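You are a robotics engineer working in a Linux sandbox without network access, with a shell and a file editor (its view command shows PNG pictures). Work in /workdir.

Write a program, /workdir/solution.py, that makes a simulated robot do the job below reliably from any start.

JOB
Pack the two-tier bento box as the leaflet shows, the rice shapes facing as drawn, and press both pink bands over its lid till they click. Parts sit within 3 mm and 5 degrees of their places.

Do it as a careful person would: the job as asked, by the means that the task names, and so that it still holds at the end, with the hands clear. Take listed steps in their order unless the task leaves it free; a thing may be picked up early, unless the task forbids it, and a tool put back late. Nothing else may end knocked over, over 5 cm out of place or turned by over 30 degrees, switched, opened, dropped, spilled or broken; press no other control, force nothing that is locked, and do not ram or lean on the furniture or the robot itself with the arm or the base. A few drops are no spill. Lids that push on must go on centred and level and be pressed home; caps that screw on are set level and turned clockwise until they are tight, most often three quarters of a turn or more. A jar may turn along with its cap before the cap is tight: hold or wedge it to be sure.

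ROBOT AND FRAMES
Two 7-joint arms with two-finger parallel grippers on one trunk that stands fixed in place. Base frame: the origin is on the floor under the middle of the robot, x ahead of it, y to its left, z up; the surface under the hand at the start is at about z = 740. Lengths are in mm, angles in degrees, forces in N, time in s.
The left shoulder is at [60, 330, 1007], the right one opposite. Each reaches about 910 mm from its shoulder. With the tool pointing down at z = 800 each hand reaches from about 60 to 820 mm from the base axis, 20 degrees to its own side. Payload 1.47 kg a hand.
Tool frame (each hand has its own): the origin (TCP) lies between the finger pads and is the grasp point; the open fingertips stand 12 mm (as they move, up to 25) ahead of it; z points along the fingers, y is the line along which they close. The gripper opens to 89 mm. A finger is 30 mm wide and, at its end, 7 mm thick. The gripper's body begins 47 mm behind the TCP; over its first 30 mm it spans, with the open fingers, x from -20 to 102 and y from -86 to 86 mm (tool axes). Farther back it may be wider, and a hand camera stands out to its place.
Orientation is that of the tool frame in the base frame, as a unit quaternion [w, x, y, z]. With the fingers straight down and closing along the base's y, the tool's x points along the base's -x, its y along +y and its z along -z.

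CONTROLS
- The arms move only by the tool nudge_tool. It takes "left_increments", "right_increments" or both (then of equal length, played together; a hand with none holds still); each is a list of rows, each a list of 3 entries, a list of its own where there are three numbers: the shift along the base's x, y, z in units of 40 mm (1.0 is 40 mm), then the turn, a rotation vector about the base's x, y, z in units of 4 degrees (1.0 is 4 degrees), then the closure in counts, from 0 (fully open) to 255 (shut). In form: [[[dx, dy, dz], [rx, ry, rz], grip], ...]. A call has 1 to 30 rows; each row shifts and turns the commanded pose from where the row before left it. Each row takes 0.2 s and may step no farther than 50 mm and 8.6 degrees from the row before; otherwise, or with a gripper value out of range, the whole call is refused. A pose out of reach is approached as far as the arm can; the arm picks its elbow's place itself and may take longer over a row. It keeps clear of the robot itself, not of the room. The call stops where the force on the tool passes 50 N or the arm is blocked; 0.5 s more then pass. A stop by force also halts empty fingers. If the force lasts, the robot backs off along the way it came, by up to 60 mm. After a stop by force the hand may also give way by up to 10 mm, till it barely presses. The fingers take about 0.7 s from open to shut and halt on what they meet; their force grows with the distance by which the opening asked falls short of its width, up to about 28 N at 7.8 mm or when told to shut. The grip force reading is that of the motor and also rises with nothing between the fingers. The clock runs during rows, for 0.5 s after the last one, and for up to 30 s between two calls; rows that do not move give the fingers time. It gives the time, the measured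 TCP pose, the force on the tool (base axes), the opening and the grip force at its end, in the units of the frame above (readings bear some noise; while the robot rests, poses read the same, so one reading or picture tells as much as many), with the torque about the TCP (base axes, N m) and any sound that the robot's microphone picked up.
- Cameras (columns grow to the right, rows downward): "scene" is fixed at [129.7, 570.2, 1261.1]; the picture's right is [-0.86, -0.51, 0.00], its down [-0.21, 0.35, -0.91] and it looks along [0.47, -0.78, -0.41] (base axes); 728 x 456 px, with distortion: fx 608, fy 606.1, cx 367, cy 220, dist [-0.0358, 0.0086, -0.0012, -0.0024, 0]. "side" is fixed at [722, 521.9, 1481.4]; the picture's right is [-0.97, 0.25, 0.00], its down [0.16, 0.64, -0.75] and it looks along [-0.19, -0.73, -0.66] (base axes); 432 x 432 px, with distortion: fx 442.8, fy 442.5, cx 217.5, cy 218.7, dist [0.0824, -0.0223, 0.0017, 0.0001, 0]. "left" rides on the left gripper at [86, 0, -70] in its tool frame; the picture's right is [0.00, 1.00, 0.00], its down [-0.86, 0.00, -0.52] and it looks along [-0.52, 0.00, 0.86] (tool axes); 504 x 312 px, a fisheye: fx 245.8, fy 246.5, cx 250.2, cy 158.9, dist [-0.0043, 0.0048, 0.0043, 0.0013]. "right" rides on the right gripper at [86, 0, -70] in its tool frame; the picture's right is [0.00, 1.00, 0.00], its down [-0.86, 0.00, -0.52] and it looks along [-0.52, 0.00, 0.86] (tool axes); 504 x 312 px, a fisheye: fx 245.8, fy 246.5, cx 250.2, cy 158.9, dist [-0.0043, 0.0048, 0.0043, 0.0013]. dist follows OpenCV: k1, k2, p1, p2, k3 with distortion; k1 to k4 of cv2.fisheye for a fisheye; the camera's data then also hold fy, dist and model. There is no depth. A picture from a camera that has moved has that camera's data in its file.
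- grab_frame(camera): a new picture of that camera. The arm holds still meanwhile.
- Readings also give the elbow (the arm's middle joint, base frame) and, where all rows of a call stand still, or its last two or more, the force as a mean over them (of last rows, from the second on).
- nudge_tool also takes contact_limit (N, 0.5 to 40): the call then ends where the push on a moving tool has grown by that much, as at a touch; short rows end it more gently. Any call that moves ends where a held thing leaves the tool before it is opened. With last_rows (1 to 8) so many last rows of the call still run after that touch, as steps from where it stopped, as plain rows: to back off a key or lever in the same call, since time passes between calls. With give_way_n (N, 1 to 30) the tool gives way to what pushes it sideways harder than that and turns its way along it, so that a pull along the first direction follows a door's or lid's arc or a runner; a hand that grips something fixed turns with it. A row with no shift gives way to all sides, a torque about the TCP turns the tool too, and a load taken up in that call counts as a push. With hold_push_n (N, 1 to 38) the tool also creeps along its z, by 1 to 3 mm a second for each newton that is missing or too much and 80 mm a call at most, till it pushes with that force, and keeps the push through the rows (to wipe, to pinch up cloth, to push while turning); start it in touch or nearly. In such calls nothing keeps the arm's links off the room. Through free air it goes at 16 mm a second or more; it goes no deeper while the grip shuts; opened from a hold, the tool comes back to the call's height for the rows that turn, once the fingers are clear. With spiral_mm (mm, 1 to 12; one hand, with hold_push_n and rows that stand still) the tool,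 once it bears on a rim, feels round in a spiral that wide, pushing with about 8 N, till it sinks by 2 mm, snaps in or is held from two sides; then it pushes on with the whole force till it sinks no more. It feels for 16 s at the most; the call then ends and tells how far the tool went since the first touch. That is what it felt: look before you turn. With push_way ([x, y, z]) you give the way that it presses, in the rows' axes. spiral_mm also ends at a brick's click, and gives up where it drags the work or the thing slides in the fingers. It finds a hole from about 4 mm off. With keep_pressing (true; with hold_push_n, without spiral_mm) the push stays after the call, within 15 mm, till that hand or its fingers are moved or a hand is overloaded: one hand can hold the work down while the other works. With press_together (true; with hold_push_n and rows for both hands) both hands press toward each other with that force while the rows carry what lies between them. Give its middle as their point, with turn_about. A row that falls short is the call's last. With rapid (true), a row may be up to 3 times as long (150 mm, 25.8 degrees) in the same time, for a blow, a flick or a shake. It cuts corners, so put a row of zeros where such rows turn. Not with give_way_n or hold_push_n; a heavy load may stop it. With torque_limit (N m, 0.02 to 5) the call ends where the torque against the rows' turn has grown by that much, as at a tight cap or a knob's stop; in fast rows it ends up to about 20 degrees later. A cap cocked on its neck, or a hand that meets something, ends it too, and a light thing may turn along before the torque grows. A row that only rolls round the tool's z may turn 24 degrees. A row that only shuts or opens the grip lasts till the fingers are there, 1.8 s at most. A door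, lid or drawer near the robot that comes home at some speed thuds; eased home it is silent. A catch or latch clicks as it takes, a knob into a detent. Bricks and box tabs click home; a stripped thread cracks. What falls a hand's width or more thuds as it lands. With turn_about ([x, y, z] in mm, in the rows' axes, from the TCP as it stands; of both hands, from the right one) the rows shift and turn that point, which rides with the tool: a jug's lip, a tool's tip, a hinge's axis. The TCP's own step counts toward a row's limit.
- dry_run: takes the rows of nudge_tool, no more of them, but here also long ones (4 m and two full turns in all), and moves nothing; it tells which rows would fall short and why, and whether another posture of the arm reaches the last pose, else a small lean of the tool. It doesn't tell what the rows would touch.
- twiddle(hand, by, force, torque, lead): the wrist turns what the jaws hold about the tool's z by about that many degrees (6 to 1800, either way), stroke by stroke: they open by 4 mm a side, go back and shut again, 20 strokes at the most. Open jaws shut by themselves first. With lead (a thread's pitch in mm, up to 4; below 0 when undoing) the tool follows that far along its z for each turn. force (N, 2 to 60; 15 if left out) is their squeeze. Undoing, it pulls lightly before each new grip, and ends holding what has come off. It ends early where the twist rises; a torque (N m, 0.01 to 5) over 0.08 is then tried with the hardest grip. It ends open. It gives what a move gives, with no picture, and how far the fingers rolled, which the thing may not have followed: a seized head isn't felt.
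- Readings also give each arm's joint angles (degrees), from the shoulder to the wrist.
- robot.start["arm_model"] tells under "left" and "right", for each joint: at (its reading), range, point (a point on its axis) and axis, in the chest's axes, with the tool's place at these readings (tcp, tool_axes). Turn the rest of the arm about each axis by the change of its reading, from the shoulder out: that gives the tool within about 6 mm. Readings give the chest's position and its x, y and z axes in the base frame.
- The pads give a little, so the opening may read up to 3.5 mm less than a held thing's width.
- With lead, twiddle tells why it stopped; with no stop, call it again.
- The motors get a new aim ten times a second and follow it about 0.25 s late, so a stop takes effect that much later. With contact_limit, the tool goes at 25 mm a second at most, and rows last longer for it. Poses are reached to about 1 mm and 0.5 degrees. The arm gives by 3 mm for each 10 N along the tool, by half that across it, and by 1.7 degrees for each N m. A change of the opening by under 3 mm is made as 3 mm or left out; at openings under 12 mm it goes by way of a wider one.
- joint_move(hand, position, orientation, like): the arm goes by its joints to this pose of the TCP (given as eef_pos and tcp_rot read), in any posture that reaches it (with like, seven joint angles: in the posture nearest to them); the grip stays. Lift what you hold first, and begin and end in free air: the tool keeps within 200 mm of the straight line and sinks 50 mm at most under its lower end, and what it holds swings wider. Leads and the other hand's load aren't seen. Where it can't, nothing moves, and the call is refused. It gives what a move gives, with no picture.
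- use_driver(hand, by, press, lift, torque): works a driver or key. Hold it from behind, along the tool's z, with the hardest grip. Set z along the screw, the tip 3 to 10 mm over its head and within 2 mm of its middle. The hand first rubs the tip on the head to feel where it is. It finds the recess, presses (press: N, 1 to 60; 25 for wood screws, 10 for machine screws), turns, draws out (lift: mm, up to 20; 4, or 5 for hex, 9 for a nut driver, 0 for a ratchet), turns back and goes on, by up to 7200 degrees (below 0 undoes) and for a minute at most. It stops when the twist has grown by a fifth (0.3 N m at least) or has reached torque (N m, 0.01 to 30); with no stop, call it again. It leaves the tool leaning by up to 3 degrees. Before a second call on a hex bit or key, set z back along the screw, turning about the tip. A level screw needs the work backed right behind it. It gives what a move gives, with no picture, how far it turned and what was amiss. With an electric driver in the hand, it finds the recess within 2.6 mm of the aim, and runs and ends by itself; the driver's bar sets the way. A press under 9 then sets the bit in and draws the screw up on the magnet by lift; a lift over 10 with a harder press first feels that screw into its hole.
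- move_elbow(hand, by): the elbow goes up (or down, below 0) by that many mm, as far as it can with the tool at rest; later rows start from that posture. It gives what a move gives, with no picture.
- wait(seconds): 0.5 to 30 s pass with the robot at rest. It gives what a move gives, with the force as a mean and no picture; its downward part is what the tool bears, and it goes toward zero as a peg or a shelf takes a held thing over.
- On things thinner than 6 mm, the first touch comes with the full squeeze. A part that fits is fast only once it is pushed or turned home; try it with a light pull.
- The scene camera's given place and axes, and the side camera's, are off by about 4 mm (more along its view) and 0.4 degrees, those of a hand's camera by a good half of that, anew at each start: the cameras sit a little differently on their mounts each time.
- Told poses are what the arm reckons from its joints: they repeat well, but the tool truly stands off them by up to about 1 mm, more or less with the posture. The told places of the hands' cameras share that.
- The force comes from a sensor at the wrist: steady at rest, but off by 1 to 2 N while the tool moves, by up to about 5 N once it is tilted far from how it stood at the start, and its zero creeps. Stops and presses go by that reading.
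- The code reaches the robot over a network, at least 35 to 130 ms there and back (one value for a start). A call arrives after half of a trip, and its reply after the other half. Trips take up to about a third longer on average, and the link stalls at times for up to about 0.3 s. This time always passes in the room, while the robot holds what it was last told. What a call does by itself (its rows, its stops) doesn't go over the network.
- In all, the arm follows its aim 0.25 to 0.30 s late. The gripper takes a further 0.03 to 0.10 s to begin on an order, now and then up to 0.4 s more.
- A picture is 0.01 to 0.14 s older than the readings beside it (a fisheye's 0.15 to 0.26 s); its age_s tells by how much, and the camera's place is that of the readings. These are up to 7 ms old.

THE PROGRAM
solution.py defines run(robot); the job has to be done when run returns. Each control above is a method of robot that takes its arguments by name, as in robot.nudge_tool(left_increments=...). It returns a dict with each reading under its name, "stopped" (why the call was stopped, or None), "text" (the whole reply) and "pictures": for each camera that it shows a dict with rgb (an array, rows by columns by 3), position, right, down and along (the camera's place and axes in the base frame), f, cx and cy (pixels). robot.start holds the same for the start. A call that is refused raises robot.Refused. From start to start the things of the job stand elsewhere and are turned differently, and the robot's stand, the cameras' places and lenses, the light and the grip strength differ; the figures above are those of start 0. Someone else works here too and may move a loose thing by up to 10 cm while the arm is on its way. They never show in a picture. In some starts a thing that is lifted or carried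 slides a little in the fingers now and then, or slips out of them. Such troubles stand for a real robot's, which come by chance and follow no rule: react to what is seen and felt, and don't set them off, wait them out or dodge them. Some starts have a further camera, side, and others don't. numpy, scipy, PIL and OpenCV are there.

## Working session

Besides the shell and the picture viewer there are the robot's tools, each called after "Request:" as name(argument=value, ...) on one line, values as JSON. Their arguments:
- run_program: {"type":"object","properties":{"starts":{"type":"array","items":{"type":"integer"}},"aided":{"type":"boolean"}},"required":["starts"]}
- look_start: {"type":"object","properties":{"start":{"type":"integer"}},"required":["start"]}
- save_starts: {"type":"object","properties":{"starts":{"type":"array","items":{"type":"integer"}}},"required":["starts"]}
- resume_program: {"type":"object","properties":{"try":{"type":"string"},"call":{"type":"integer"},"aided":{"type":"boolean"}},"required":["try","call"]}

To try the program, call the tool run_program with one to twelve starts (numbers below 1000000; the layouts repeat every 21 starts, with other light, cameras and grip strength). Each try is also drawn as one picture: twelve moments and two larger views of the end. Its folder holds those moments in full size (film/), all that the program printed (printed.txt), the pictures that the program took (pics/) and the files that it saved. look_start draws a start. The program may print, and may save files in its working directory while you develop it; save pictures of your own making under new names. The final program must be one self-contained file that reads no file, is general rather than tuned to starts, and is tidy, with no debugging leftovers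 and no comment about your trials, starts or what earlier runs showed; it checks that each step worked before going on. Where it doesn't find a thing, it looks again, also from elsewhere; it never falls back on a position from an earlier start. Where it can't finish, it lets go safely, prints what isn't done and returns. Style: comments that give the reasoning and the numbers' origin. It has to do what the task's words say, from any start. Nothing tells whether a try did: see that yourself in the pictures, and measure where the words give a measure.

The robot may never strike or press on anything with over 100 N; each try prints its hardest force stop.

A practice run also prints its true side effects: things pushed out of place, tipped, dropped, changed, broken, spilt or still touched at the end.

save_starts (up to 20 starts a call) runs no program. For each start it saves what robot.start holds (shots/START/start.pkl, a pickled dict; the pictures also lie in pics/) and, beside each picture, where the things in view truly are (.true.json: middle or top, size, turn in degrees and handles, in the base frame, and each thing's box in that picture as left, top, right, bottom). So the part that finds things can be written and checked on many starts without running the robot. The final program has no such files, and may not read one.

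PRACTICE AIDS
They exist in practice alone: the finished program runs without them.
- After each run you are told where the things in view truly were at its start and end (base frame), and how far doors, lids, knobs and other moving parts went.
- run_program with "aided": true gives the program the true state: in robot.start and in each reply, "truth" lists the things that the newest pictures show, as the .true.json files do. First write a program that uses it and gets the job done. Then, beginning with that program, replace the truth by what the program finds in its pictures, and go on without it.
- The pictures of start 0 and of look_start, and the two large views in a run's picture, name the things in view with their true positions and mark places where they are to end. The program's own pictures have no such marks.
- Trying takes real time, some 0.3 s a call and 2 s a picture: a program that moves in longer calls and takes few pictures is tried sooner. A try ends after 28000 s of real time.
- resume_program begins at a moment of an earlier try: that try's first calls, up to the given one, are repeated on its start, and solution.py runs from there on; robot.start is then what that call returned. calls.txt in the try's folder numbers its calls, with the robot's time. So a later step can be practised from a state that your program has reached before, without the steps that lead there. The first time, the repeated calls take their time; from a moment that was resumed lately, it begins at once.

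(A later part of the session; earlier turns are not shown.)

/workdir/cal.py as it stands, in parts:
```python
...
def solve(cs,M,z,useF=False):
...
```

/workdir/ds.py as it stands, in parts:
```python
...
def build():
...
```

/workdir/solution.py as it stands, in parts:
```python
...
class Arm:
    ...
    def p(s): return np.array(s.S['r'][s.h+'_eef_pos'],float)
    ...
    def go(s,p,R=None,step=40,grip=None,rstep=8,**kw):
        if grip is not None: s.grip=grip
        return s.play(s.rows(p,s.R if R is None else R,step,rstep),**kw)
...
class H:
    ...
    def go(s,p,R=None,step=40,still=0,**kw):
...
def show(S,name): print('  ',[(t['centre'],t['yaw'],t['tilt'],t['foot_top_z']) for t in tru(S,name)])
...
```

View /workdir/v/a.png

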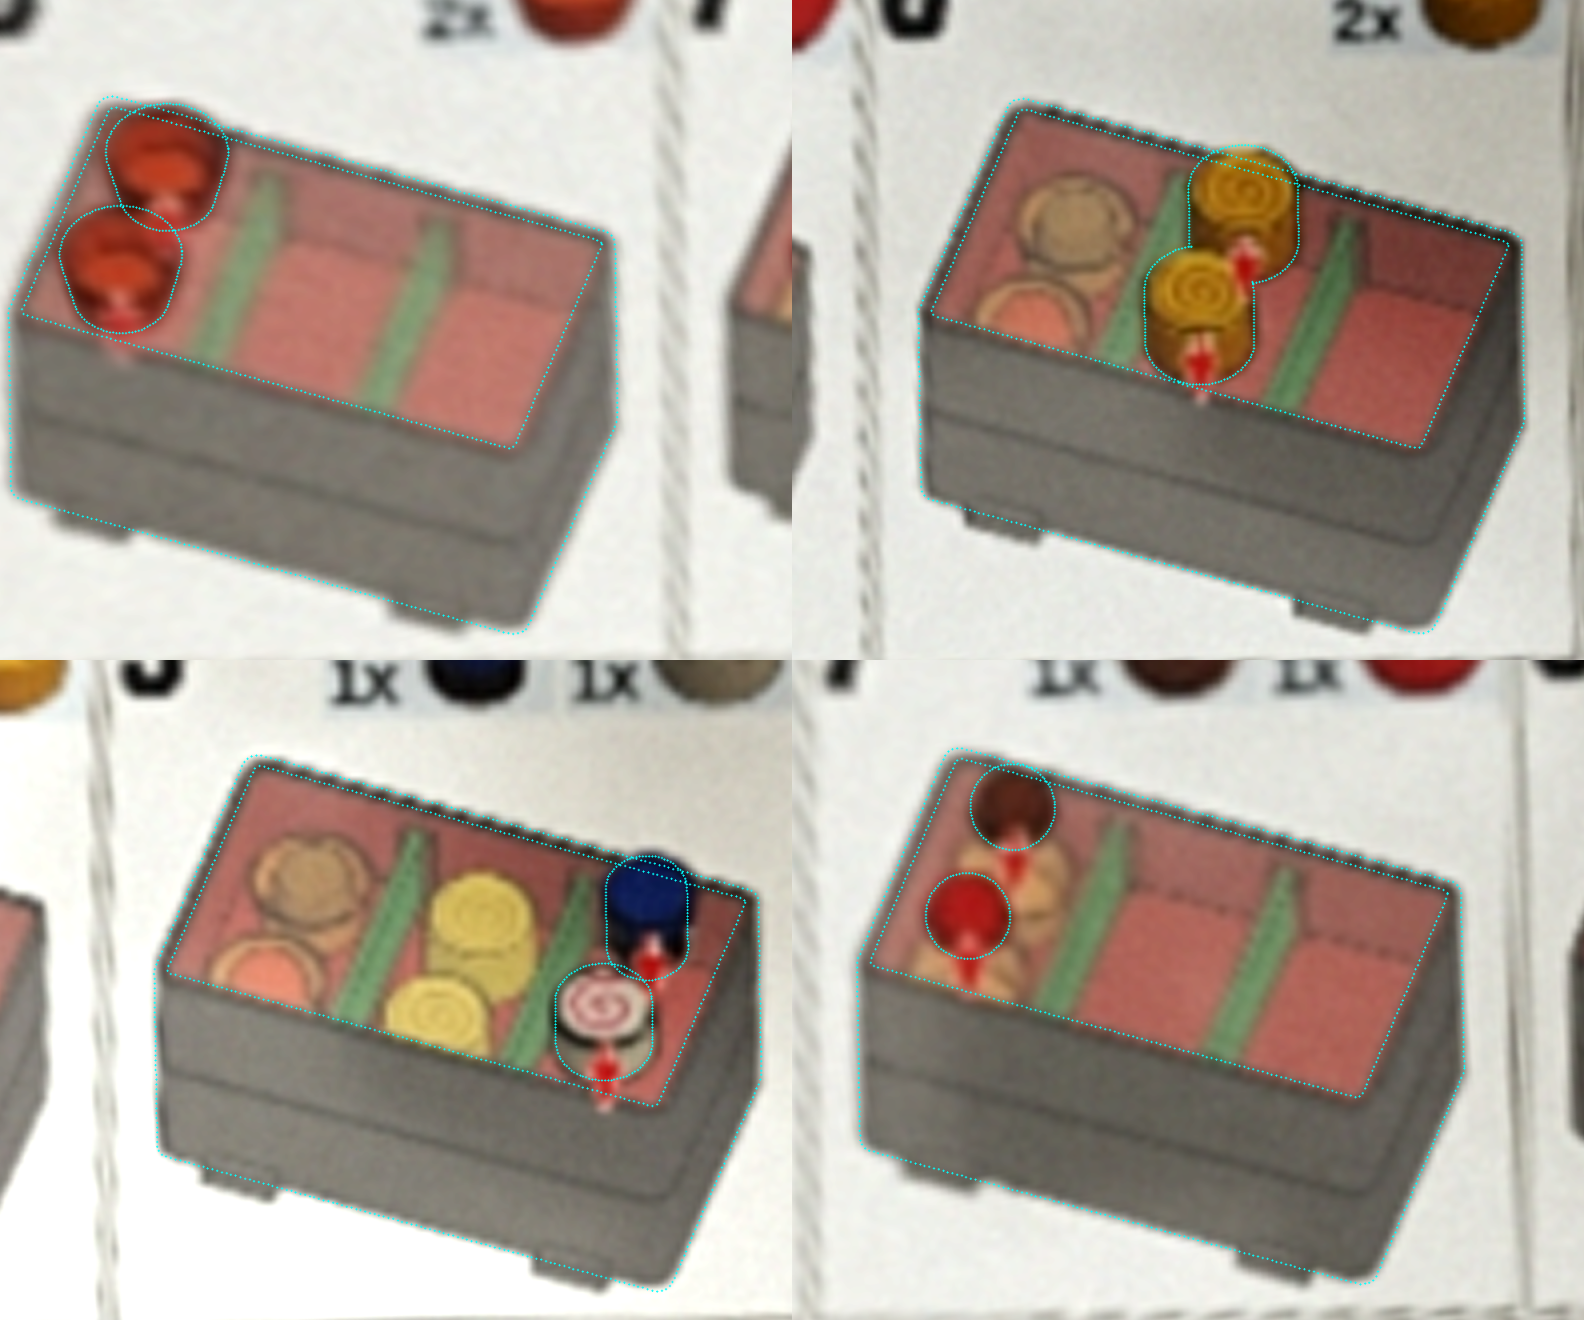

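```bash
cd /workdir; mkdir -p src
cat runs/010_start3/pics/021_right.json; python - <<'E'
import pickle
st=pickle.load(open('/workdir/shots/0/start.pkl','rb'));p=st['pictures']['right'];print({k:(v if k!='rgb' else v.shape) for k,v in p.items()})
import numpy as np
for s in range(0,21,2):
    st=pickle.load(open(f'/workdir/shots/{s}/start.pkl','rb'));print(s,st['right_eef_pos'],st['left_eef_pos'],st['right_joint angles'][6],st['chest position'],st['chest axes'][0])
E
cat > src/a_base.py <<'E'
"""Packs the two-tier bento box as its leaflet shows.

The hand cameras survey the table and every part is fitted to its outline in the pictures. The
box is carried to a clear place that both arms reach. Each part is then fetched with a grasp that
is planned round its neighbours, set down on the way where it has to be gripped otherwise, put in
its place, measured there and corrected if need be. Lengths are in mm, angles in degrees, forces
in N; a pose is a 4 x 4 matrix in the base frame unless its name says otherwise.
"""
import itertools
from functools import lru_cache

import cv2
import numpy as np
from scipy import ndimage
from scipy.optimize import least_squares
from scipy.sparse.csgraph import dijkstra
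from scipy.spatial import ConvexHull, cKDTree
from scipy.spatial.transform import Rotation

TABLE = 740.0
UP = np.array([0.0, 0.0, 1.0])


class Setback(Exception):
    """A step did not work out; the job looks again and has another go."""


# ---------------------------------------------------------------------------------------- poses

def shift(x=0.0, y=0.0, z=0.0):
    pose = np.eye(4)
    pose[:3, 3] = x, y, z
    return pose


def turn(x=0.0, y=0.0, z=0.0):
    """The pose of a rotation vector."""
    pose = np.eye(4)
    pose[:3, :3] = cv2.Rodrigues(np.radians([x, y, z], dtype=float))[0]
    return pose


def inverse(pose):
    return np.linalg.inv(pose)


def carry(pose, points):
    return points @ pose[:3, :3].T + pose[:3, 3]


def unit(vectors):
    return vectors / np.maximum(np.linalg.norm(vectors, axis=-1, keepdims=True), 1e-9)


def rotation_between(a, b):
    """The rotation vector, in base axes, that turns pose a into pose b."""
    return Rotation.from_matrix(b[:3, :3] @ a[:3, :3].T).as_rotvec(degrees=True)


def distance(a, b):
    return np.linalg.norm(a[:3, 3] - b[:3, 3])


def yaw_of(pose):
    return np.degrees(np.arctan2(pose[1, 0] - pose[0, 1], pose[0, 0] + pose[1, 1]))


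def tilt_of(pose):
    return np.degrees(np.arccos(np.clip(pose[2, 2], -1, 1)))


def wrap(angle, period=360):
    return (angle + period / 2) % period - period / 2


def about(point, rotation):
    """The motion that turns about a point."""
    return shift(*point) @ rotation @ shift(*-np.asarray(point))


def ramp(value, zero, one):
    return np.clip((value - zero) / (one - zero), 0, 1)


# Fingers straight down, closing along y.
DOWN = turn(y=180)

E
cat > src/b_shapes.py <<'E'

# --------------------------------------------------------------------------------------- shapes
# Each part is a few convex pieces, with its origin in the middle of its foot. The sizes were
# measured on the parts with the hand cameras and the jaws.

def prism(circles, levels):
    """Corners of the hull of circles (x, y, radius), at levels (z, how far drawn in)."""
    angles = np.radians(np.arange(0, 360, 11.25))
    points = np.array([(x + max(r - inset, 0) * np.cos(a), y + max(r - inset, 0) * np.sin(a), z)
                       for x, y, r in circles for z, inset in levels for a in angles])
    flat = len(levels) == 1
    return points[ConvexHull(points[:, :2] if flat else points).vertices]


def slab(half_x, half_y, heights, round_by=0.0, x=0.0, y=0.0):
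    corners = [(x + i * (half_x - round_by), y + j * (half_y - round_by), round_by)
               for i in (-1, 1) for j in (-1, 1)]
    return prism(corners, [(z, 0) for z in heights])


def lathe(profile):
    """A body of revolution from its (radius, z) pairs."""
    return prism([(0, 0, 50)], [(z, 50 - r) for r, z in profile])


def ball(radius, middle):
    """A ball whose middle stands so high over its flat foot."""
    rise = np.linspace(np.arcsin(-middle / radius), np.pi / 2, 14)
    return lathe(zip(radius * np.cos(rise), middle + radius * np.sin(rise)))


def walls(foot, rim):
    """Floor and 4 mm walls of the box or the tier."""
    return ([slab(87, 48, (foot, foot + 4))]
            + [slab(2, 48, (foot, rim), x=85 * s) for s in (-1, 1)]
            + [slab(87, 2, (foot, rim), y=46 * s) for s in (-1, 1)])


def skin(corners, step):
    """Points about a step apart all over a convex piece."""
    points = [corners]
    for triangle in corners[ConvexHull(corners).simplices]:
        n = int(np.ptp(triangle, axis=0).max() * 1.5 / step) + 1
        i, j = np.triu_indices(n + 1)
        points.append(np.stack([i, j - i, n - j], 1) / n @ triangle)
    points = np.vstack(points)
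    return points[np.unique(np.round(points / step), axis=0, return_index=True)[1]]


class Shape:
    """looks: (colour, piece) pairs whose outlines show in a picture. solids: what is in the way.
    section: the height at which the part is searched for. repeat: the turn after which it looks
    the same, 0 if it is round."""

    def __init__(self, looks, section, repeat, solids=None, step=3.0):
        self.looks, self.section, self.repeat = looks, section, repeat
        self.solids = solids or [piece for _, piece in looks]
        self.bounds = np.array([(piece.min(0), piece.max(0)) for piece in self.solids])
        self.corners = np.vstack(self.solids)
        self.skin = np.vstack([skin(piece, step) for piece in self.solids])
        self.height = self.corners[:, 2].max()
        self.middle = np.array([0, 0, self.height / 2])
        self.radius = np.linalg.norm(self.corners[:, :2], axis=1).max()


RICE_LEVELS = [(0, 2.5), (1, .7), (3, 0), (23, 0), (25.2, .8), (26.2, 2.5)]
# The leaflet is a 410 x 300 card that leans back by 30 degrees on a prop.
LEAFLET = np.array([(x, y, z) for y in (-205, 205) for x, z in ((0, 0), (150, 260), (170, 0))], float)

SHAPES = {
    'leaflet': Shape([('white', LEAFLET[[0, 1, 3, 4]])], 2, 360, [LEAFLET], 7),
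    'tray': Shape([('slate', slab(160, 87, (0, 9), 14))], 9, 180, step=4),
    'box': Shape([('red', slab(83, 44, (45,), 1.5))], 45, 180,
                 walls(0, 45) + [slab(11, 54, (1, 8), x=55 * s) for s in (-1, 1)]),
    'tier': Shape([('red', slab(83, 44, (51,), 1.5))], 51, 180, walls(6, 51) + [slab(82, 43, (0, 6))]),
    'lid': Shape([('red', slab(24, 7, (14, 39), 1.5)), ('black', slab(87, 48, (6, 14), 5))], 30, 180,
                 [slab(24, 7, (14, 39)), slab(87, 48, (0, 15))]),
    'band': Shape([('pink', slab(11, 53, (92, 100)))]
                  + [('pink', slab(11, 2, (0, 92), y=51 * s)) for s in (-1, 1)], 96, 180),
    'divider': Shape([('green', slab(2, 43.5, (0, 33)))], 28, 180),
    'rack': Shape([], 0, 180, [slab(85, 32, (0, 22))]),
    # Two lobes and a tip; the tip points along -y.
    'heart': Shape([('pink', prism([(10.3 * s, 8.3, 12), (0, -15.7, 4.7)], RICE_LEVELS))
                    for s in (-1, 1)], 16, 360),
    # The origin is under its red dot, and one corner points along +y.
    'triangle': Shape([('white', prism([(-14.2, -8.2, 8.5), (14.2, -8.2, 8.5), (0, 16.4, 8.5)],
                                       RICE_LEVELS))], 16, 120),
    'cup': Shape([('orange', lathe([(15.5, 0), (19.5, 20)]))], 15, 0),
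    'roll': Shape([('yellow', lathe([(16.5, 0), (17.7, 1.5), (17.7, 24.5), (16.5, 26)]))], 16, 0),
    'pot': Shape([('blue', lathe([(13, 21), (13, 28)])), ('black', lathe([(12, 0), (12, 21)]))], 24, 0),
    'fish cake': Shape([('white', lathe([(14.5, 0), (15.5, 1), (15.5, 19), (14.5, 20)]))], 15, 0),
    'tomato': Shape([('tomato', ball(13.3, 11))], 15, 0),
    'meatball': Shape([('brown', ball(13.5, 11.3))], 15, 0),
}
BALLS = ('tomato', 'meatball')
FOOD = ('roll', 'cup', 'pot', 'heart', 'triangle', 'fish cake') + BALLS


class Thing:
    def __init__(self, kind, pose):
        self.kind, self.shape, self.pose = kind, SHAPES[kind], pose
        self.score = 0.0
        # Pictures taken since it last moved.
        self.pictures = []

    @property
    def middle(self):
        return carry(self.pose, self.shape.middle)


# ---------------------------------------------------------------------------------- the gripper

def tip_ahead(opening):
    """How far the fingertips stand ahead of the TCP: the fingers swing on 55 mm links."""
    return np.sqrt(55 ** 2 - (opening / 2 - 8.93) ** 2) - 29.94


@lru_cache(maxsize=None)
def hand_boxes(opening):
    """Low and high corners of boxes round the gripper, in the tool frame, as the other hand's
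    camera shows it. The first eight are the fingers and their links."""
    pad, tip = opening / 2, tip_ahead(opening)
    finger = [((-15.5, pad, tip - 40), (15.5, pad + 7, tip)),
              ((-8, pad, tip - 42), (8, pad + 13.2, tip - 7.5)),
              ((-15, pad, tip - 64), (15, pad + 17, tip - 40)),
              ((-8, pad, -90), (8, 55 + .36 * opening, tip - 50))]
    mirrored = [((x0, -y1, z0), (x1, -y0, z1)) for (x0, y0, z0), (x1, y1, z1) in finger]
    body = [((-25, -53, -100), (31, 53, -47)), ((-38, -55, -180), (38, 55, -100)),
            ((-40, -40, -303), (40, 40, -180)), ((-57, -17, -123), (-30, 17, -80))]
    camera = [((73, -15, -101), (112, 15, -63)), ((30, -6, -128), (85, 6, -85))]
    return np.array(finger + mirrored + body + camera)


def box_corners(boxes):
    pick = np.array(list(itertools.product((0, 1), repeat=3)))
    return boxes[:, pick, np.arange(3)]

E
cat > src/c_camera.py <<'E'

# ------------------------------------------------------------------------------------- pictures

# Colours after white balance, as angle and length of (log R/G, log B/G) and as brightness:
# (hue, its spread, least and most length, least and most brightness), read off the parts.
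COLOURS = {
    'red': (-3, 11, .40, 9, 20, 999),
    'tomato': (-8, 9, .60, 9, 50, 999),
    'orange': (-27, 14, .58, 9, 30, 999),
    'brown': (-26, 9, .30, .85, 10, 150),
    'yellow': (-78, 18, .55, 9, 40, 999),
    'green': (-128, 32, .25, 9, 15, 999),
    'blue': (122, 30, .50, 9, 30, 999),
    'slate': (130, 40, .08, .50, 25, 200),
    'pink': (19, 15, .17, 9, 50, 999),
    'white': (0, 999, -1, .20, 100, 999),
    'black': (0, 999, -1, .20, -99, 75),
}
# The camera's nominal place on the gripper; the columns are the picture's right, down and along.
MOUNT = shift(86, 0, -70) @ turn(y=-31.16) @ turn(z=90)
# Edges of one open finger that show against anything (tool frame), and how many points on each.
FINGER_EDGES = [((-10.99, 44.83, 11.74), (9.01, 44.74, 11.63), 20),
                ((-13.92, 44.43, 7.01), (-13.43, 44.20, -17.97), 24),
                ((16.35, 51.18, 9.12), (16.87, 50.85, 1.16), 10),
                ((10.75, 56.38, -7.17), (11.45, 55.89, -19.17), 14),
                ((15.08, 50.00, 11.35), (15.04, 47.80, 11.36), 5)]


def fisheye(lens, points):
    """Pixels of points in the camera's own frame."""
    across = np.maximum(np.hypot(points[..., 0], points[..., 1]), 1e-9)
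    angle = np.arctan2(across, points[..., 2])
    square, k = angle * angle, lens['dist']
    scale = angle * (1 + square * (k[0] + square * (k[1] + square * (k[2] + square * k[3])))) / across
    return np.stack([lens['f'] * scale * points[..., 0] + lens['cx'],
                     lens['fy'] * scale * points[..., 1] + lens['cy']], -1)


def sample(image, pixels):
    pixels = pixels.astype(np.float32)
    return cv2.remap(image, pixels[..., 0], pixels[..., 1], cv2.INTER_LINEAR)


def peak(rows, index):
    """Where the parabola through each row's entry and its two neighbours peaks."""
    index = np.clip(index, 1, rows.shape[1] - 2)
    a, b, c = (rows[np.arange(len(rows)), index + i] for i in (-1, 0, 1))
    return index + np.clip((a - c) / (2 * np.minimum(a - 2 * b + c, -1e-6)), -1, 1)


def find_mount(frames):
    """The camera's true place on the gripper, from where the open fingers show. In the mean of
    many frames the room blurs away and the dark fingers stay sharp."""
    grey = np.mean([frame['rgb'].mean(2) for frame in frames], 0)
    edges = [(np.linspace(a, b, n) * (1, s, 1), s) for s in (-1, 1) for a, b, n in FINGER_EDGES]
    points = np.vstack([p for p, _ in edges])
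    along = np.vstack([np.gradient(p, axis=0) for p, _ in edges])
    middles = np.vstack([np.tile((5, 47 * s, -5), (len(p), 1)) for p, s in edges])

    def mount(error):
        return MOUNT @ shift(*error[:3]) @ turn(*-error[3:])

    def pixels(error, which=points):
        return fisheye(frames[0], carry(inverse(mount(error)), which))

    error = np.zeros(6)
    for reach in (14, 6, 3, 2):
        at = pixels(error)
        normal = unit(pixels(error, points + along) - at)[:, ::-1] * (-1, 1)
        normal *= np.sign(((at - pixels(error, middles)) * normal).sum(1))[:, None]
        steps = np.arange(-reach - 1, reach + 1.1, .25)
        line = at[:, None] + normal[:, None] * steps[:, None]
        profile = ndimage.map_coordinates(grey, [line[..., 1], line[..., 0]])
        rise = profile[:, 6:] - profile[:, :-6]
        seen = at + normal * (steps[3] + .25 * peak(rise, rise.argmax(1)))[:, None]
        # Mounts are off by about 2.5 mm and 0.25 degrees; edges are good to 0.6 px.
        error = least_squares(lambda e: np.r_[((pixels(e) - seen) * normal).sum(1),
                                              .6 * e[:3] / 2.5, .6 * e[3:] / .25],
                              error, loss='soft_l1', f_scale=.5).x
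    return mount(error)


def tool_of(frame):
    """The tool's pose when a frame was taken; the camera's is told with more digits."""
    told = shift(*frame['position'])
    told[:3, :3] = Rotation.from_matrix(np.array([frame[k] for k in ('right', 'down', 'along')]).T).as_matrix()
    return told @ inverse(MOUNT)


def find_white(frames):
    """Gains that make paper and wall neutral. They are the pale things above the table's level
    or behind its parts; glare on the wood would mislead."""
    pale = []
    rise = np.mgrid[820:1100:12, 745:1100:12, -600:500:12].reshape(3, -1).T[:, [0, 2, 1]]
    rise = rise[np.abs(rise[:, 0] - 880 - .58 * (rise[:, 2] - TABLE)) < 6]
    for frame in frames:
        pixels = fisheye(frame, carry(inverse(tool_of(frame) @ MOUNT), rise))
        inside = (np.abs(pixels - (250, 100)) < (215, 92)).all(1)
        pale.append(frame['rgb'][tuple(pixels[inside, ::-1].astype(int).T)].astype(float))
    pale = np.vstack(pale) + 1
    pale = pale[(pale.min(1) > .7 * pale.max(1)) & (pale.max(1) < 250) & (pale.min(1) > 100)]
    return np.median(pale.mean(1, keepdims=True) / pale, 0) if len(pale) > 30 else np.ones(3)


class Picture:
    def __init__(self, frame, opening, mount, white):
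        self.lens, self.tool = frame, tool_of(frame)
        self.pose = self.tool @ mount
        self.eye, self.to_camera = self.pose[:3, 3], inverse(self.pose)
        self.rgb = (frame['rgb'] * white).astype(np.float32)
        smooth = cv2.GaussianBlur(self.rgb, (0, 0), .7)
        logs = np.log(smooth + 8)
        a, b = logs[..., 0] - logs[..., 1], logs[..., 2] - logs[..., 1]
        self.hue, self.vivid, self.bright = np.degrees(np.arctan2(b, a)), np.hypot(a, b), smooth.max(2)
        self.shares = {}
        # The lens lights a circle of 265 px; the fingers and the gripper's body hide the rest.
        self.clear = np.zeros(self.hue.shape, np.uint8)
        cv2.circle(self.clear, (round(frame['cx']), round(frame['cy'])), 255, 1, -1)
        self.clear[:2] = self.clear[292:] = self.clear[:, :3] = self.clear[:, -3:] = 0
        for box in box_corners(hand_boxes(round(opening))[:8]):
            self.paint(self.clear, carry(self.tool, box), 0, 2)

    def pixels(self, points):
        return fisheye(self.lens, carry(self.to_camera, points))

    def share(self, colour):
        """How much each pixel is of that colour, 0 to 1."""
        if colour not in self.shares:
            hue, spread, dull, vivid, dark, bright = COLOURS[colour]
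            share = ramp(np.abs(wrap(self.hue - hue)), 1.3 * spread, .7 * spread)
            share *= ramp(self.vivid, dull - .05, dull + .05) * ramp(self.vivid, vivid + .05, vivid - .05)
            share *= ramp(self.bright, dark - 12, dark + 12) * ramp(self.bright, bright + 12, bright - 12)
            self.shares[colour] = share.astype(np.float32)
        return self.shares[colour]

    def outline(self, corners, step):
        """Points a step apart on a convex piece's outline, with their outward normals."""
        rays = corners - self.eye
        ahead = unit(unit(rays).mean(0))
        right = unit(np.cross(ahead, (.31, .89, .33)))
        flat = rays @ np.array([right, np.cross(ahead, right)]).T / np.maximum(rays @ ahead, 1)[:, None]
        loop = corners[cv2.convexHull(flat.astype(np.float32), returnPoints=False)[:, 0]]
        sides = np.roll(loop, -1, 0) - loop
        # Lengths as they show: a side that runs along the ray gets no points.
        lengths = np.linalg.norm(np.cross(sides, unit(loop - self.eye)), axis=1) + 1e-9
        ends = np.cumsum(lengths)
        at = np.arange(min(step, ends[-1]) / 2, ends[-1], step)
        side = np.searchsorted(ends, at)
        points = loop[side] + sides[side] * (1 - (ends[side] - at) / lengths[side])[:, None]
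        return points, unit(np.cross(sides[side], points - self.eye))

    def paint(self, mask, corners, value, grow):
        points, _ = self.outline(corners, 3)
        if carry(self.to_camera, points)[:, 2].max() > 0:
            polygon = [np.round(self.pixels(points)).astype(np.int32)]
            cv2.fillPoly(mask, polygon, value)
            cv2.polylines(mask, polygon, True, value, 2 * grow)

    def shows(self, points):
        pixels = np.round(self.pixels(points)).astype(int)
        rows, columns = self.clear.shape
        return self.clear[np.clip(pixels[..., 1], 0, rows - 1), np.clip(pixels[..., 0], 0, columns - 1)] > 0


def hidden(points, eye, things, grow=.5):
    """Which points have one of the things between them and the eye."""
    result = np.zeros(len(points), bool)
    for thing in things:
        to_thing = inverse(thing.pose)
        start = carry(to_thing, points)[:, None]
        way = carry(to_thing, eye) - start
        way = np.where(np.abs(way) < 1e-6, 1e-6, way)
        low = (thing.shape.bounds[:, 0] - grow - start) / way
        high = (thing.shape.bounds[:, 1] + grow - start) / way
        enter, leave = np.minimum(low, high).max(2), np.maximum(low, high).min(2)
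        result |= ((np.maximum(enter, .01) < leave) & (enter < 1)).any(1)
    return result


# ------------------------------------------------------------------------------------- fitting

# How far a fit may stray from its start: x, y, z, then the turns about them.
STANDING = np.array([30, 30, .02, .02, .02, 60])
FREE = np.array([30, 30, 10, 25, 25, 60])
# Brightness counts half as much as colour, since shadows and glare make edges too.
EDGE_WEIGHTS = (np.eye(3) - .5 / 3).astype(np.float32)


def visible_outline(thing, pose, picture, others):
    """For each colour the points of a thing's outline that a picture shows, with normals."""
    pieces = [(colour, carry(pose, piece)) for colour, piece in thing.shape.looks]
    step = np.clip(thing.shape.radius / 12, 2, 8)
    outlines = [picture.outline(piece, step) for _, piece in pieces]
    for i, ((colour, _), (points, normals)) in enumerate(zip(pieces, outlines)):
        keep = picture.shows(points + 2 * normals) & picture.shows(points)
        if not keep.any():
            continue
        keep &= ~hidden(points, picture.eye, others)
        probes = picture.pixels(points + normals)
        for j, (loop, _) in enumerate(outlines):
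            # A piece that stands on another colour keeps its outline there.
            if j != i and (pieces[j][0] == colour or j < i):
                polygon = picture.pixels(loop).astype(np.float32)
                keep &= [cv2.pointPolygonTest(polygon, tuple(p), False) < 0 for p in probes.tolist()]
        if keep.any():
            yield colour, points[keep], normals[keep]


def find_edges(picture, colour, points, normals, reach):
    """Looks across an outline, up to reach px, for the step from a colour to anything else.
    Returns the offsets in px, px per mm, and how well each step fits, 0 to 1."""
    at = picture.pixels(points)
    across = picture.pixels(points + normals) - at
    scale = np.linalg.norm(across, axis=1)
    steps = np.arange(-reach - 3, reach + 3.1, .5)
    line = at[:, None] + unit(across)[:, None] * steps[:, None]
    rise = ndimage.gaussian_filter1d(sample(picture.rgb, line), 1.4, axis=1, order=1)
    rise = 2 * np.linalg.norm(rise @ EDGE_WEIGHTS, axis=2)[:, 6:-6]
    share = ndimage.uniform_filter1d(sample(picture.share(colour), line), 5, axis=1)
    inside, outside = share[:, 2:-10], share[:, 10:-2]
    contrast = .15 + .25 * inside + .6 * np.maximum(inside - outside, 0)
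    steps = steps[6:-6]
    crest = rise >= ndimage.maximum_filter1d(rise, 3, axis=1)
    crest[:, [0, -1]] = False
    merit = crest * np.sqrt(rise) * contrast * np.exp(-.5 * (steps / reach) ** 2)
    best, rows = merit.argmax(1), np.arange(len(at))
    quality = crest[rows, best] * ramp(rise[rows, best], 1, 9) * contrast[rows, best]
    return steps[0] + .5 * peak(rise, best), scale, quality


def fit(thing, pictures, others, freedom, reaches=(6, 4, 2.5, 2, 2), start=None, axes=np.eye(3)):
    """Moves a thing's pose until its outlines lie on edges. Returns the pose, the share of the
    outline that was found, and how many outline points could be looked at."""
    pose = thing.pose if start is None else start
    moved, score, count = np.zeros(6), 0.0, 0
    near = [o for o in others if o is not thing and distance(o.pose, pose) < o.shape.radius + 220]
    frame = np.kron(np.eye(2), axes)
    prior = frame @ np.diag(1.0 / freedom ** 2) @ frame.T
    for reach in reaches:
        middle, rows = carry(pose, thing.shape.middle), []
        for picture in pictures:
            for colour, points, normals in visible_outline(thing, pose, picture, near):
                offset, scale, quality = find_edges(picture, colour, points, normals, reach)
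                slope = np.c_[normals, np.radians(np.cross(points - middle, normals))] * scale[:, None]
                rows.append(np.c_[slope, offset, quality])
        if not rows:
            return pose, 0.0, 0
        rows = np.vstack(rows)
        slope, offset, quality = rows[:, :6], rows[:, 6], rows[:, 7]
        step = np.zeros(6)
        for spread in np.array([1, .6, .35, .25]) * reach:
            # Neighbouring points share their errors, so each counts as good to 2 px only.
            weight = quality / (1 + ((offset - slope @ step) / spread) ** 2) / 4
            step = np.linalg.solve(slope.T * weight @ slope + prior, slope.T * weight @ offset - prior @ moved)
        moved += step
        pose = shift(*step[:3]) @ about(middle, turn(*step[3:])) @ pose
        score, count = np.mean(quality * np.exp(-.5 * ((offset - slope @ step) / .7) ** 2)), len(rows)
    return pose, score, count

E
cat > build.sh <<'E'
cat src/[a-y]_*.py > bento.py
E
sh build.sh; time python -c "
import bento as B
print({k:len(v.skin) for k,v in B.SHAPES.items()});print(B.MOUNT.round(3))"
```

```text
{"position": [429.9, -253.9, 1059.7], "right": [1.0, -0.0026, 0.0028], "down": [-0.0036, -0.8555, 0.5179], "along": [0.001, -0.5179, -0.8555], "f": 245.8, "cx": 250.2, "cy": 158.9, "fy": 246.5, "dist": [-0.0043, 0.0048, 0.0043, 0.0013], "model": "fisheye", "age_s": 0.196}{'position': array([ 264.3, -472.3, 1083.9]), 'right': array([-0.0086,  1.    , -0.0035]), 'down': array([0.858 , 0.0092, 0.5135]), 'along': array([ 0.5135,  0.0014, -0.8581]), 'f': 245.8, 'cx': 250.2, 'cy': 158.9, 'fy': 246.5, 'dist': array([-0.0043,  0.0048,  0.0043,  0.0013]), 'model': 'fisheye', 'age_s': 0.216, 'rgb': (312, 504, 3)}
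0 [349.9, -471.5, 1013.5] [462.3, -16.0, 1055.3] 136.4 [-0.1, 0.0, 1006.9] [1.0, 0.0004, 0.0]
2 [395.4, -522.3, 1094.9] [462.9, 0.7, 1011.2] 139.3 [0.1, 0.1, 1006.9] [1.0, 0.0, 0.0]
4 [409.7, -288.5, 1030.9] [462.3, 15.8, 1028.3] -148.8 [-0.1, 0.0, 1007.1] [1.0, 0.0004, 0.0]
6 [411.4, -280.1, 1095.4] [444.1, 132.7, 986.1] -147.7 [0.0, 0.1, 1006.9] [1.0, 0.0004, 0.0]
8 [391.4, -363.1, 1069.3] [458.6, 63.0, 1001.3] 148.4 [0.2, 0.2, 1007.0] [1.0, 0.0004, 0.0]
10 [421.7, -367.8, 1041.1] [462.6, 12.5, 1009.6] 154.9 [0.1, -0.1, 1007.0] [1.0, 0.0, 0.0]
12 [467.9, -360.0, 1010.8] [456.6, 77.6, 995.4] -158.8 [-0.1, -0.1, 1007.0] [1.0, 0.0004, 0.0]
14 [356.7, -431.5, 1094.5] [461.6, -34.1, 990.4] 141.5 [-0.1, -0.1, 1006.9] [1.0, 0.0004, 0.0]
16 [443.0, -411.9, 1094.6] [389.6, 46.0, 1094.5] 150.5 [-0.1, -0.0, 1006.9] [1.0, 0.0004, 0.0]
18 [412.5, -404.2, 1093.9] [462.5, -5.6, 1053.2] 146.2 [-0.1, 0.0, 1007.1] [1.0, 0.0004, 0.0]
20 [418.0, -316.5, 1056.5] [457.3, 71.7, 995.3] -154.3 [0.1, -0.0, 1006.9] [1.0, 0.0004, 0.0]
{'leaflet': 7407, 'tray': 7514, 'box': 11310, 'tier': 13136, 'lid': 5064, 'band': 2062, 'divider': 807, 'rack': 3558, 'heart': 1070, 'triangle': 747, 'cup': 534, 'roll': 634, 'pot': 504, 'fish cake': 398, 'tomato': 284, 'meatball': 291}
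[[  0.     -0.856  -0.517  86.   ]
 [  1.      0.      0.      0.   ]
 [  0.     -0.517   0.856 -70.   ]
 [  0.      0.      0.      1.   ]]
real	0m0.861s
user	0m0.909s
sys	0m0.089s
```

```bash
cd /workdir && ls && cat build.sh && wc -l src/*.py && cat src/a_base.py src/b_shapes.py
```

```text
bento.py
build.sh
cal.py
cam.py
ds.pkl
ds.py
dv.py
e1.py
e10.py
e11.py
e12.py
e13.py
e14.py
e15.py
e16.py
e17.py
e18.py
e2.py
e3.py
e4.py
e5.py
e6.py
e7.py
e8.py
e9.py
fcal.pkl
fcal.py
fcal2.py
leaf.py
lf1.py
lf2.py
mk.sh
mm.py
mont.py
pics
runs
shots
solution.py
src
start0
t.py
tr.py
v
xlib.py
cat src/[a-y]_*.py > bento.py
   87 src/a_base.py
  137 src/b_shapes.py
  259 src/c_camera.py
  483 total
"""Packs the two-tier bento box as its leaflet shows.

The hand cameras survey the table and every part is fitted to its outline in the pictures. The
box is carried to a clear place that both arms reach. Each part is then fetched with a grasp that
is planned round its neighbours, set down on the way where it has to be gripped otherwise, put in
its place, measured there and corrected if need be. Lengths are in mm, angles in degrees, forces
in N; a pose is a 4 x 4 matrix in the base frame unless its name says otherwise.
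"""
import itertools
from functools import lru_cache

import cv2
import numpy as np
from scipy import ndimage
from scipy.optimize import least_squares
from scipy.sparse.csgraph import dijkstra
from scipy.spatial import ConvexHull, cKDTree
from scipy.spatial.transform import Rotation

TABLE = 740.0
UP = np.array([0.0, 0.0, 1.0])


class Setback(Exception):
    """A step did not work out; the job looks again and has another go."""


# ---------------------------------------------------------------------------------------- poses

def shift(x=0.0, y=0.0, z=0.0):
    pose = np.eye(4)
    pose[:3, 3] = x, y, z
    return pose


def turn(x=0.0, y=0.0, z=0.0):
    """The pose of a rotation vector."""
    pose = np.eye(4)
    pose[:3, :3] = cv2.Rodrigues(np.radians([x, y, z], dtype=float))[0]
    return pose


def inverse(pose):
    return np.linalg.inv(pose)


def carry(pose, points):
    return points @ pose[:3, :3].T + pose[:3, 3]


def unit(vectors):
    return vectors / np.maximum(np.linalg.norm(vectors, axis=-1, keepdims=True), 1e-9)


def rotation_between(a, b):
    """The rotation vector, in base axes, that turns pose a into pose b."""
    return Rotation.from_matrix(b[:3, :3] @ a[:3, :3].T).as_rotvec(degrees=True)


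def distance(a, b):
    return np.linalg.norm(a[:3, 3] - b[:3, 3])


def yaw_of(pose):
    return np.degrees(np.arctan2(pose[1, 0] - pose[0, 1], pose[0, 0] + pose[1, 1]))


def tilt_of(pose):
    return np.degrees(np.arccos(np.clip(pose[2, 2], -1, 1)))


def wrap(angle, period=360):
    return (angle + period / 2) % period - period / 2


def about(point, rotation):
    """The motion that turns about a point."""
    return shift(*point) @ rotation @ shift(*-np.asarray(point))


def ramp(value, zero, one):
    return np.clip((value - zero) / (one - zero), 0, 1)


# Fingers straight down, closing along y.
DOWN = turn(y=180)


# --------------------------------------------------------------------------------------- shapes
# Each part is a few convex pieces, with its origin in the middle of its foot. The sizes were
# measured on the parts with the hand cameras and the jaws.

def prism(circles, levels):
    """Corners of the hull of circles (x, y, radius), at levels (z, how far drawn in)."""
    angles = np.radians(np.arange(0, 360, 11.25))
    points = np.array([(x + max(r - inset, 0) * np.cos(a), y + max(r - inset, 0) * np.sin(a), z)
                       for x, y, r in circles for z, inset in levels for a in angles])
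    flat = len(levels) == 1
    return points[ConvexHull(points[:, :2] if flat else points).vertices]


def slab(half_x, half_y, heights, round_by=0.0, x=0.0, y=0.0):
    corners = [(x + i * (half_x - round_by), y + j * (half_y - round_by), round_by)
               for i in (-1, 1) for j in (-1, 1)]
    return prism(corners, [(z, 0) for z in heights])


def lathe(profile):
    """A body of revolution from its (radius, z) pairs."""
    return prism([(0, 0, 50)], [(z, 50 - r) for r, z in profile])


def ball(radius, middle):
    """A ball whose middle stands so high over its flat foot."""
    rise = np.linspace(np.arcsin(-middle / radius), np.pi / 2, 14)
    return lathe(zip(radius * np.cos(rise), middle + radius * np.sin(rise)))


def walls(foot, rim):
    """Floor and 4 mm walls of the box or the tier."""
    return ([slab(87, 48, (foot, foot + 4))]
            + [slab(2, 48, (foot, rim), x=85 * s) for s in (-1, 1)]
            + [slab(87, 2, (foot, rim), y=46 * s) for s in (-1, 1)])


def skin(corners, step):
    """Points about a step apart all over a convex piece."""
    points = [corners]
    for triangle in corners[ConvexHull(corners).simplices]:
        n = int(np.ptp(triangle, axis=0).max() * 1.5 / step) + 1
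        i, j = np.triu_indices(n + 1)
        points.append(np.stack([i, j - i, n - j], 1) / n @ triangle)
    points = np.vstack(points)
    return points[np.unique(np.round(points / step), axis=0, return_index=True)[1]]


class Shape:
    """looks: (colour, piece) pairs whose outlines show in a picture. solids: what is in the way.
    section: the height at which the part is searched for. repeat: the turn after which it looks
    the same, 0 if it is round."""

    def __init__(self, looks, section, repeat, solids=None, step=3.0):
        self.looks, self.section, self.repeat = looks, section, repeat
        self.solids = solids or [piece for _, piece in looks]
        self.bounds = np.array([(piece.min(0), piece.max(0)) for piece in self.solids])
        self.corners = np.vstack(self.solids)
        self.skin = np.vstack([skin(piece, step) for piece in self.solids])
        self.height = self.corners[:, 2].max()
        self.middle = np.array([0, 0, self.height / 2])
        self.radius = np.linalg.norm(self.corners[:, :2], axis=1).max()


RICE_LEVELS = [(0, 2.5), (1, .7), (3, 0), (23, 0), (25.2, .8), (26.2, 2.5)]
# The leaflet is a 410 x 300 card that leans back by 30 degrees on a prop.
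LEAFLET = np.array([(x, y, z) for y in (-205, 205) for x, z in ((0, 0), (150, 260), (170, 0))], float)

SHAPES = {
    'leaflet': Shape([('white', LEAFLET[[0, 1, 3, 4]])], 2, 360, [LEAFLET], 7),
    'tray': Shape([('slate', slab(160, 87, (0, 9), 14))], 9, 180, step=4),
    'box': Shape([('red', slab(83, 44, (45,), 1.5))], 45, 180,
                 walls(0, 45) + [slab(11, 54, (1, 8), x=55 * s) for s in (-1, 1)]),
    'tier': Shape([('red', slab(83, 44, (51,), 1.5))], 51, 180, walls(6, 51) + [slab(82, 43, (0, 6))]),
    'lid': Shape([('red', slab(24, 7, (14, 39), 1.5)), ('black', slab(87, 48, (6, 14), 5))], 30, 180,
                 [slab(24, 7, (14, 39)), slab(87, 48, (0, 15))]),
    'band': Shape([('pink', slab(11, 53, (92, 100)))]
                  + [('pink', slab(11, 2, (0, 92), y=51 * s)) for s in (-1, 1)], 96, 180),
    'divider': Shape([('green', slab(2, 43.5, (0, 33)))], 28, 180),
    'rack': Shape([], 0, 180, [slab(85, 32, (0, 22))]),
    # Two lobes and a tip; the tip points along -y.
    'heart': Shape([('pink', prism([(10.3 * s, 8.3, 12), (0, -15.7, 4.7)], RICE_LEVELS))
                    for s in (-1, 1)], 16, 360),
    # The origin is under its red dot, and one corner points along +y.
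    'triangle': Shape([('white', prism([(-14.2, -8.2, 8.5), (14.2, -8.2, 8.5), (0, 16.4, 8.5)],
                                       RICE_LEVELS))], 16, 120),
    'cup': Shape([('orange', lathe([(15.5, 0), (19.5, 20)]))], 15, 0),
    'roll': Shape([('yellow', lathe([(16.5, 0), (17.7, 1.5), (17.7, 24.5), (16.5, 26)]))], 16, 0),
    'pot': Shape([('blue', lathe([(13, 21), (13, 28)])), ('black', lathe([(12, 0), (12, 21)]))], 24, 0),
    'fish cake': Shape([('white', lathe([(14.5, 0), (15.5, 1), (15.5, 19), (14.5, 20)]))], 15, 0),
    'tomato': Shape([('tomato', ball(13.3, 11))], 15, 0),
    'meatball': Shape([('brown', ball(13.5, 11.3))], 15, 0),
}
BALLS = ('tomato', 'meatball')
FOOD = ('roll', 'cup', 'pot', 'heart', 'triangle', 'fish cake') + BALLS


class Thing:
    def __init__(self, kind, pose):
        self.kind, self.shape, self.pose = kind, SHAPES[kind], pose
        self.score = 0.0
        # Pictures taken since it last moved.
        self.pictures = []

    @property
    def middle(self):
        return carry(self.pose, self.shape.middle)


# ---------------------------------------------------------------------------------- the gripper

def tip_ahead(opening):
    """How far the fingertips stand ahead of the TCP: the fingers swing on 55 mm links."""
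    return np.sqrt(55 ** 2 - (opening / 2 - 8.93) ** 2) - 29.94


@lru_cache(maxsize=None)
def hand_boxes(opening):
    """Low and high corners of boxes round the gripper, in the tool frame, as the other hand's
    camera shows it. The first eight are the fingers and their links."""
    pad, tip = opening / 2, tip_ahead(opening)
    finger = [((-15.5, pad, tip - 40), (15.5, pad + 7, tip)),
              ((-8, pad, tip - 42), (8, pad + 13.2, tip - 7.5)),
              ((-15, pad, tip - 64), (15, pad + 17, tip - 40)),
              ((-8, pad, -90), (8, 55 + .36 * opening, tip - 50))]
    mirrored = [((x0, -y1, z0), (x1, -y0, z1)) for (x0, y0, z0), (x1, y1, z1) in finger]
    body = [((-25, -53, -100), (31, 53, -47)), ((-38, -55, -180), (38, 55, -100)),
            ((-40, -40, -303), (40, 40, -180)), ((-57, -17, -123), (-30, 17, -80))]
    camera = [((73, -15, -101), (112, 15, -63)), ((30, -6, -128), (85, 6, -85))]
    return np.array(finger + mirrored + body + camera)


def box_corners(boxes):
    pick = np.array(list(itertools.product((0, 1), repeat=3)))
    return boxes[:, pick, np.arange(3)]
```

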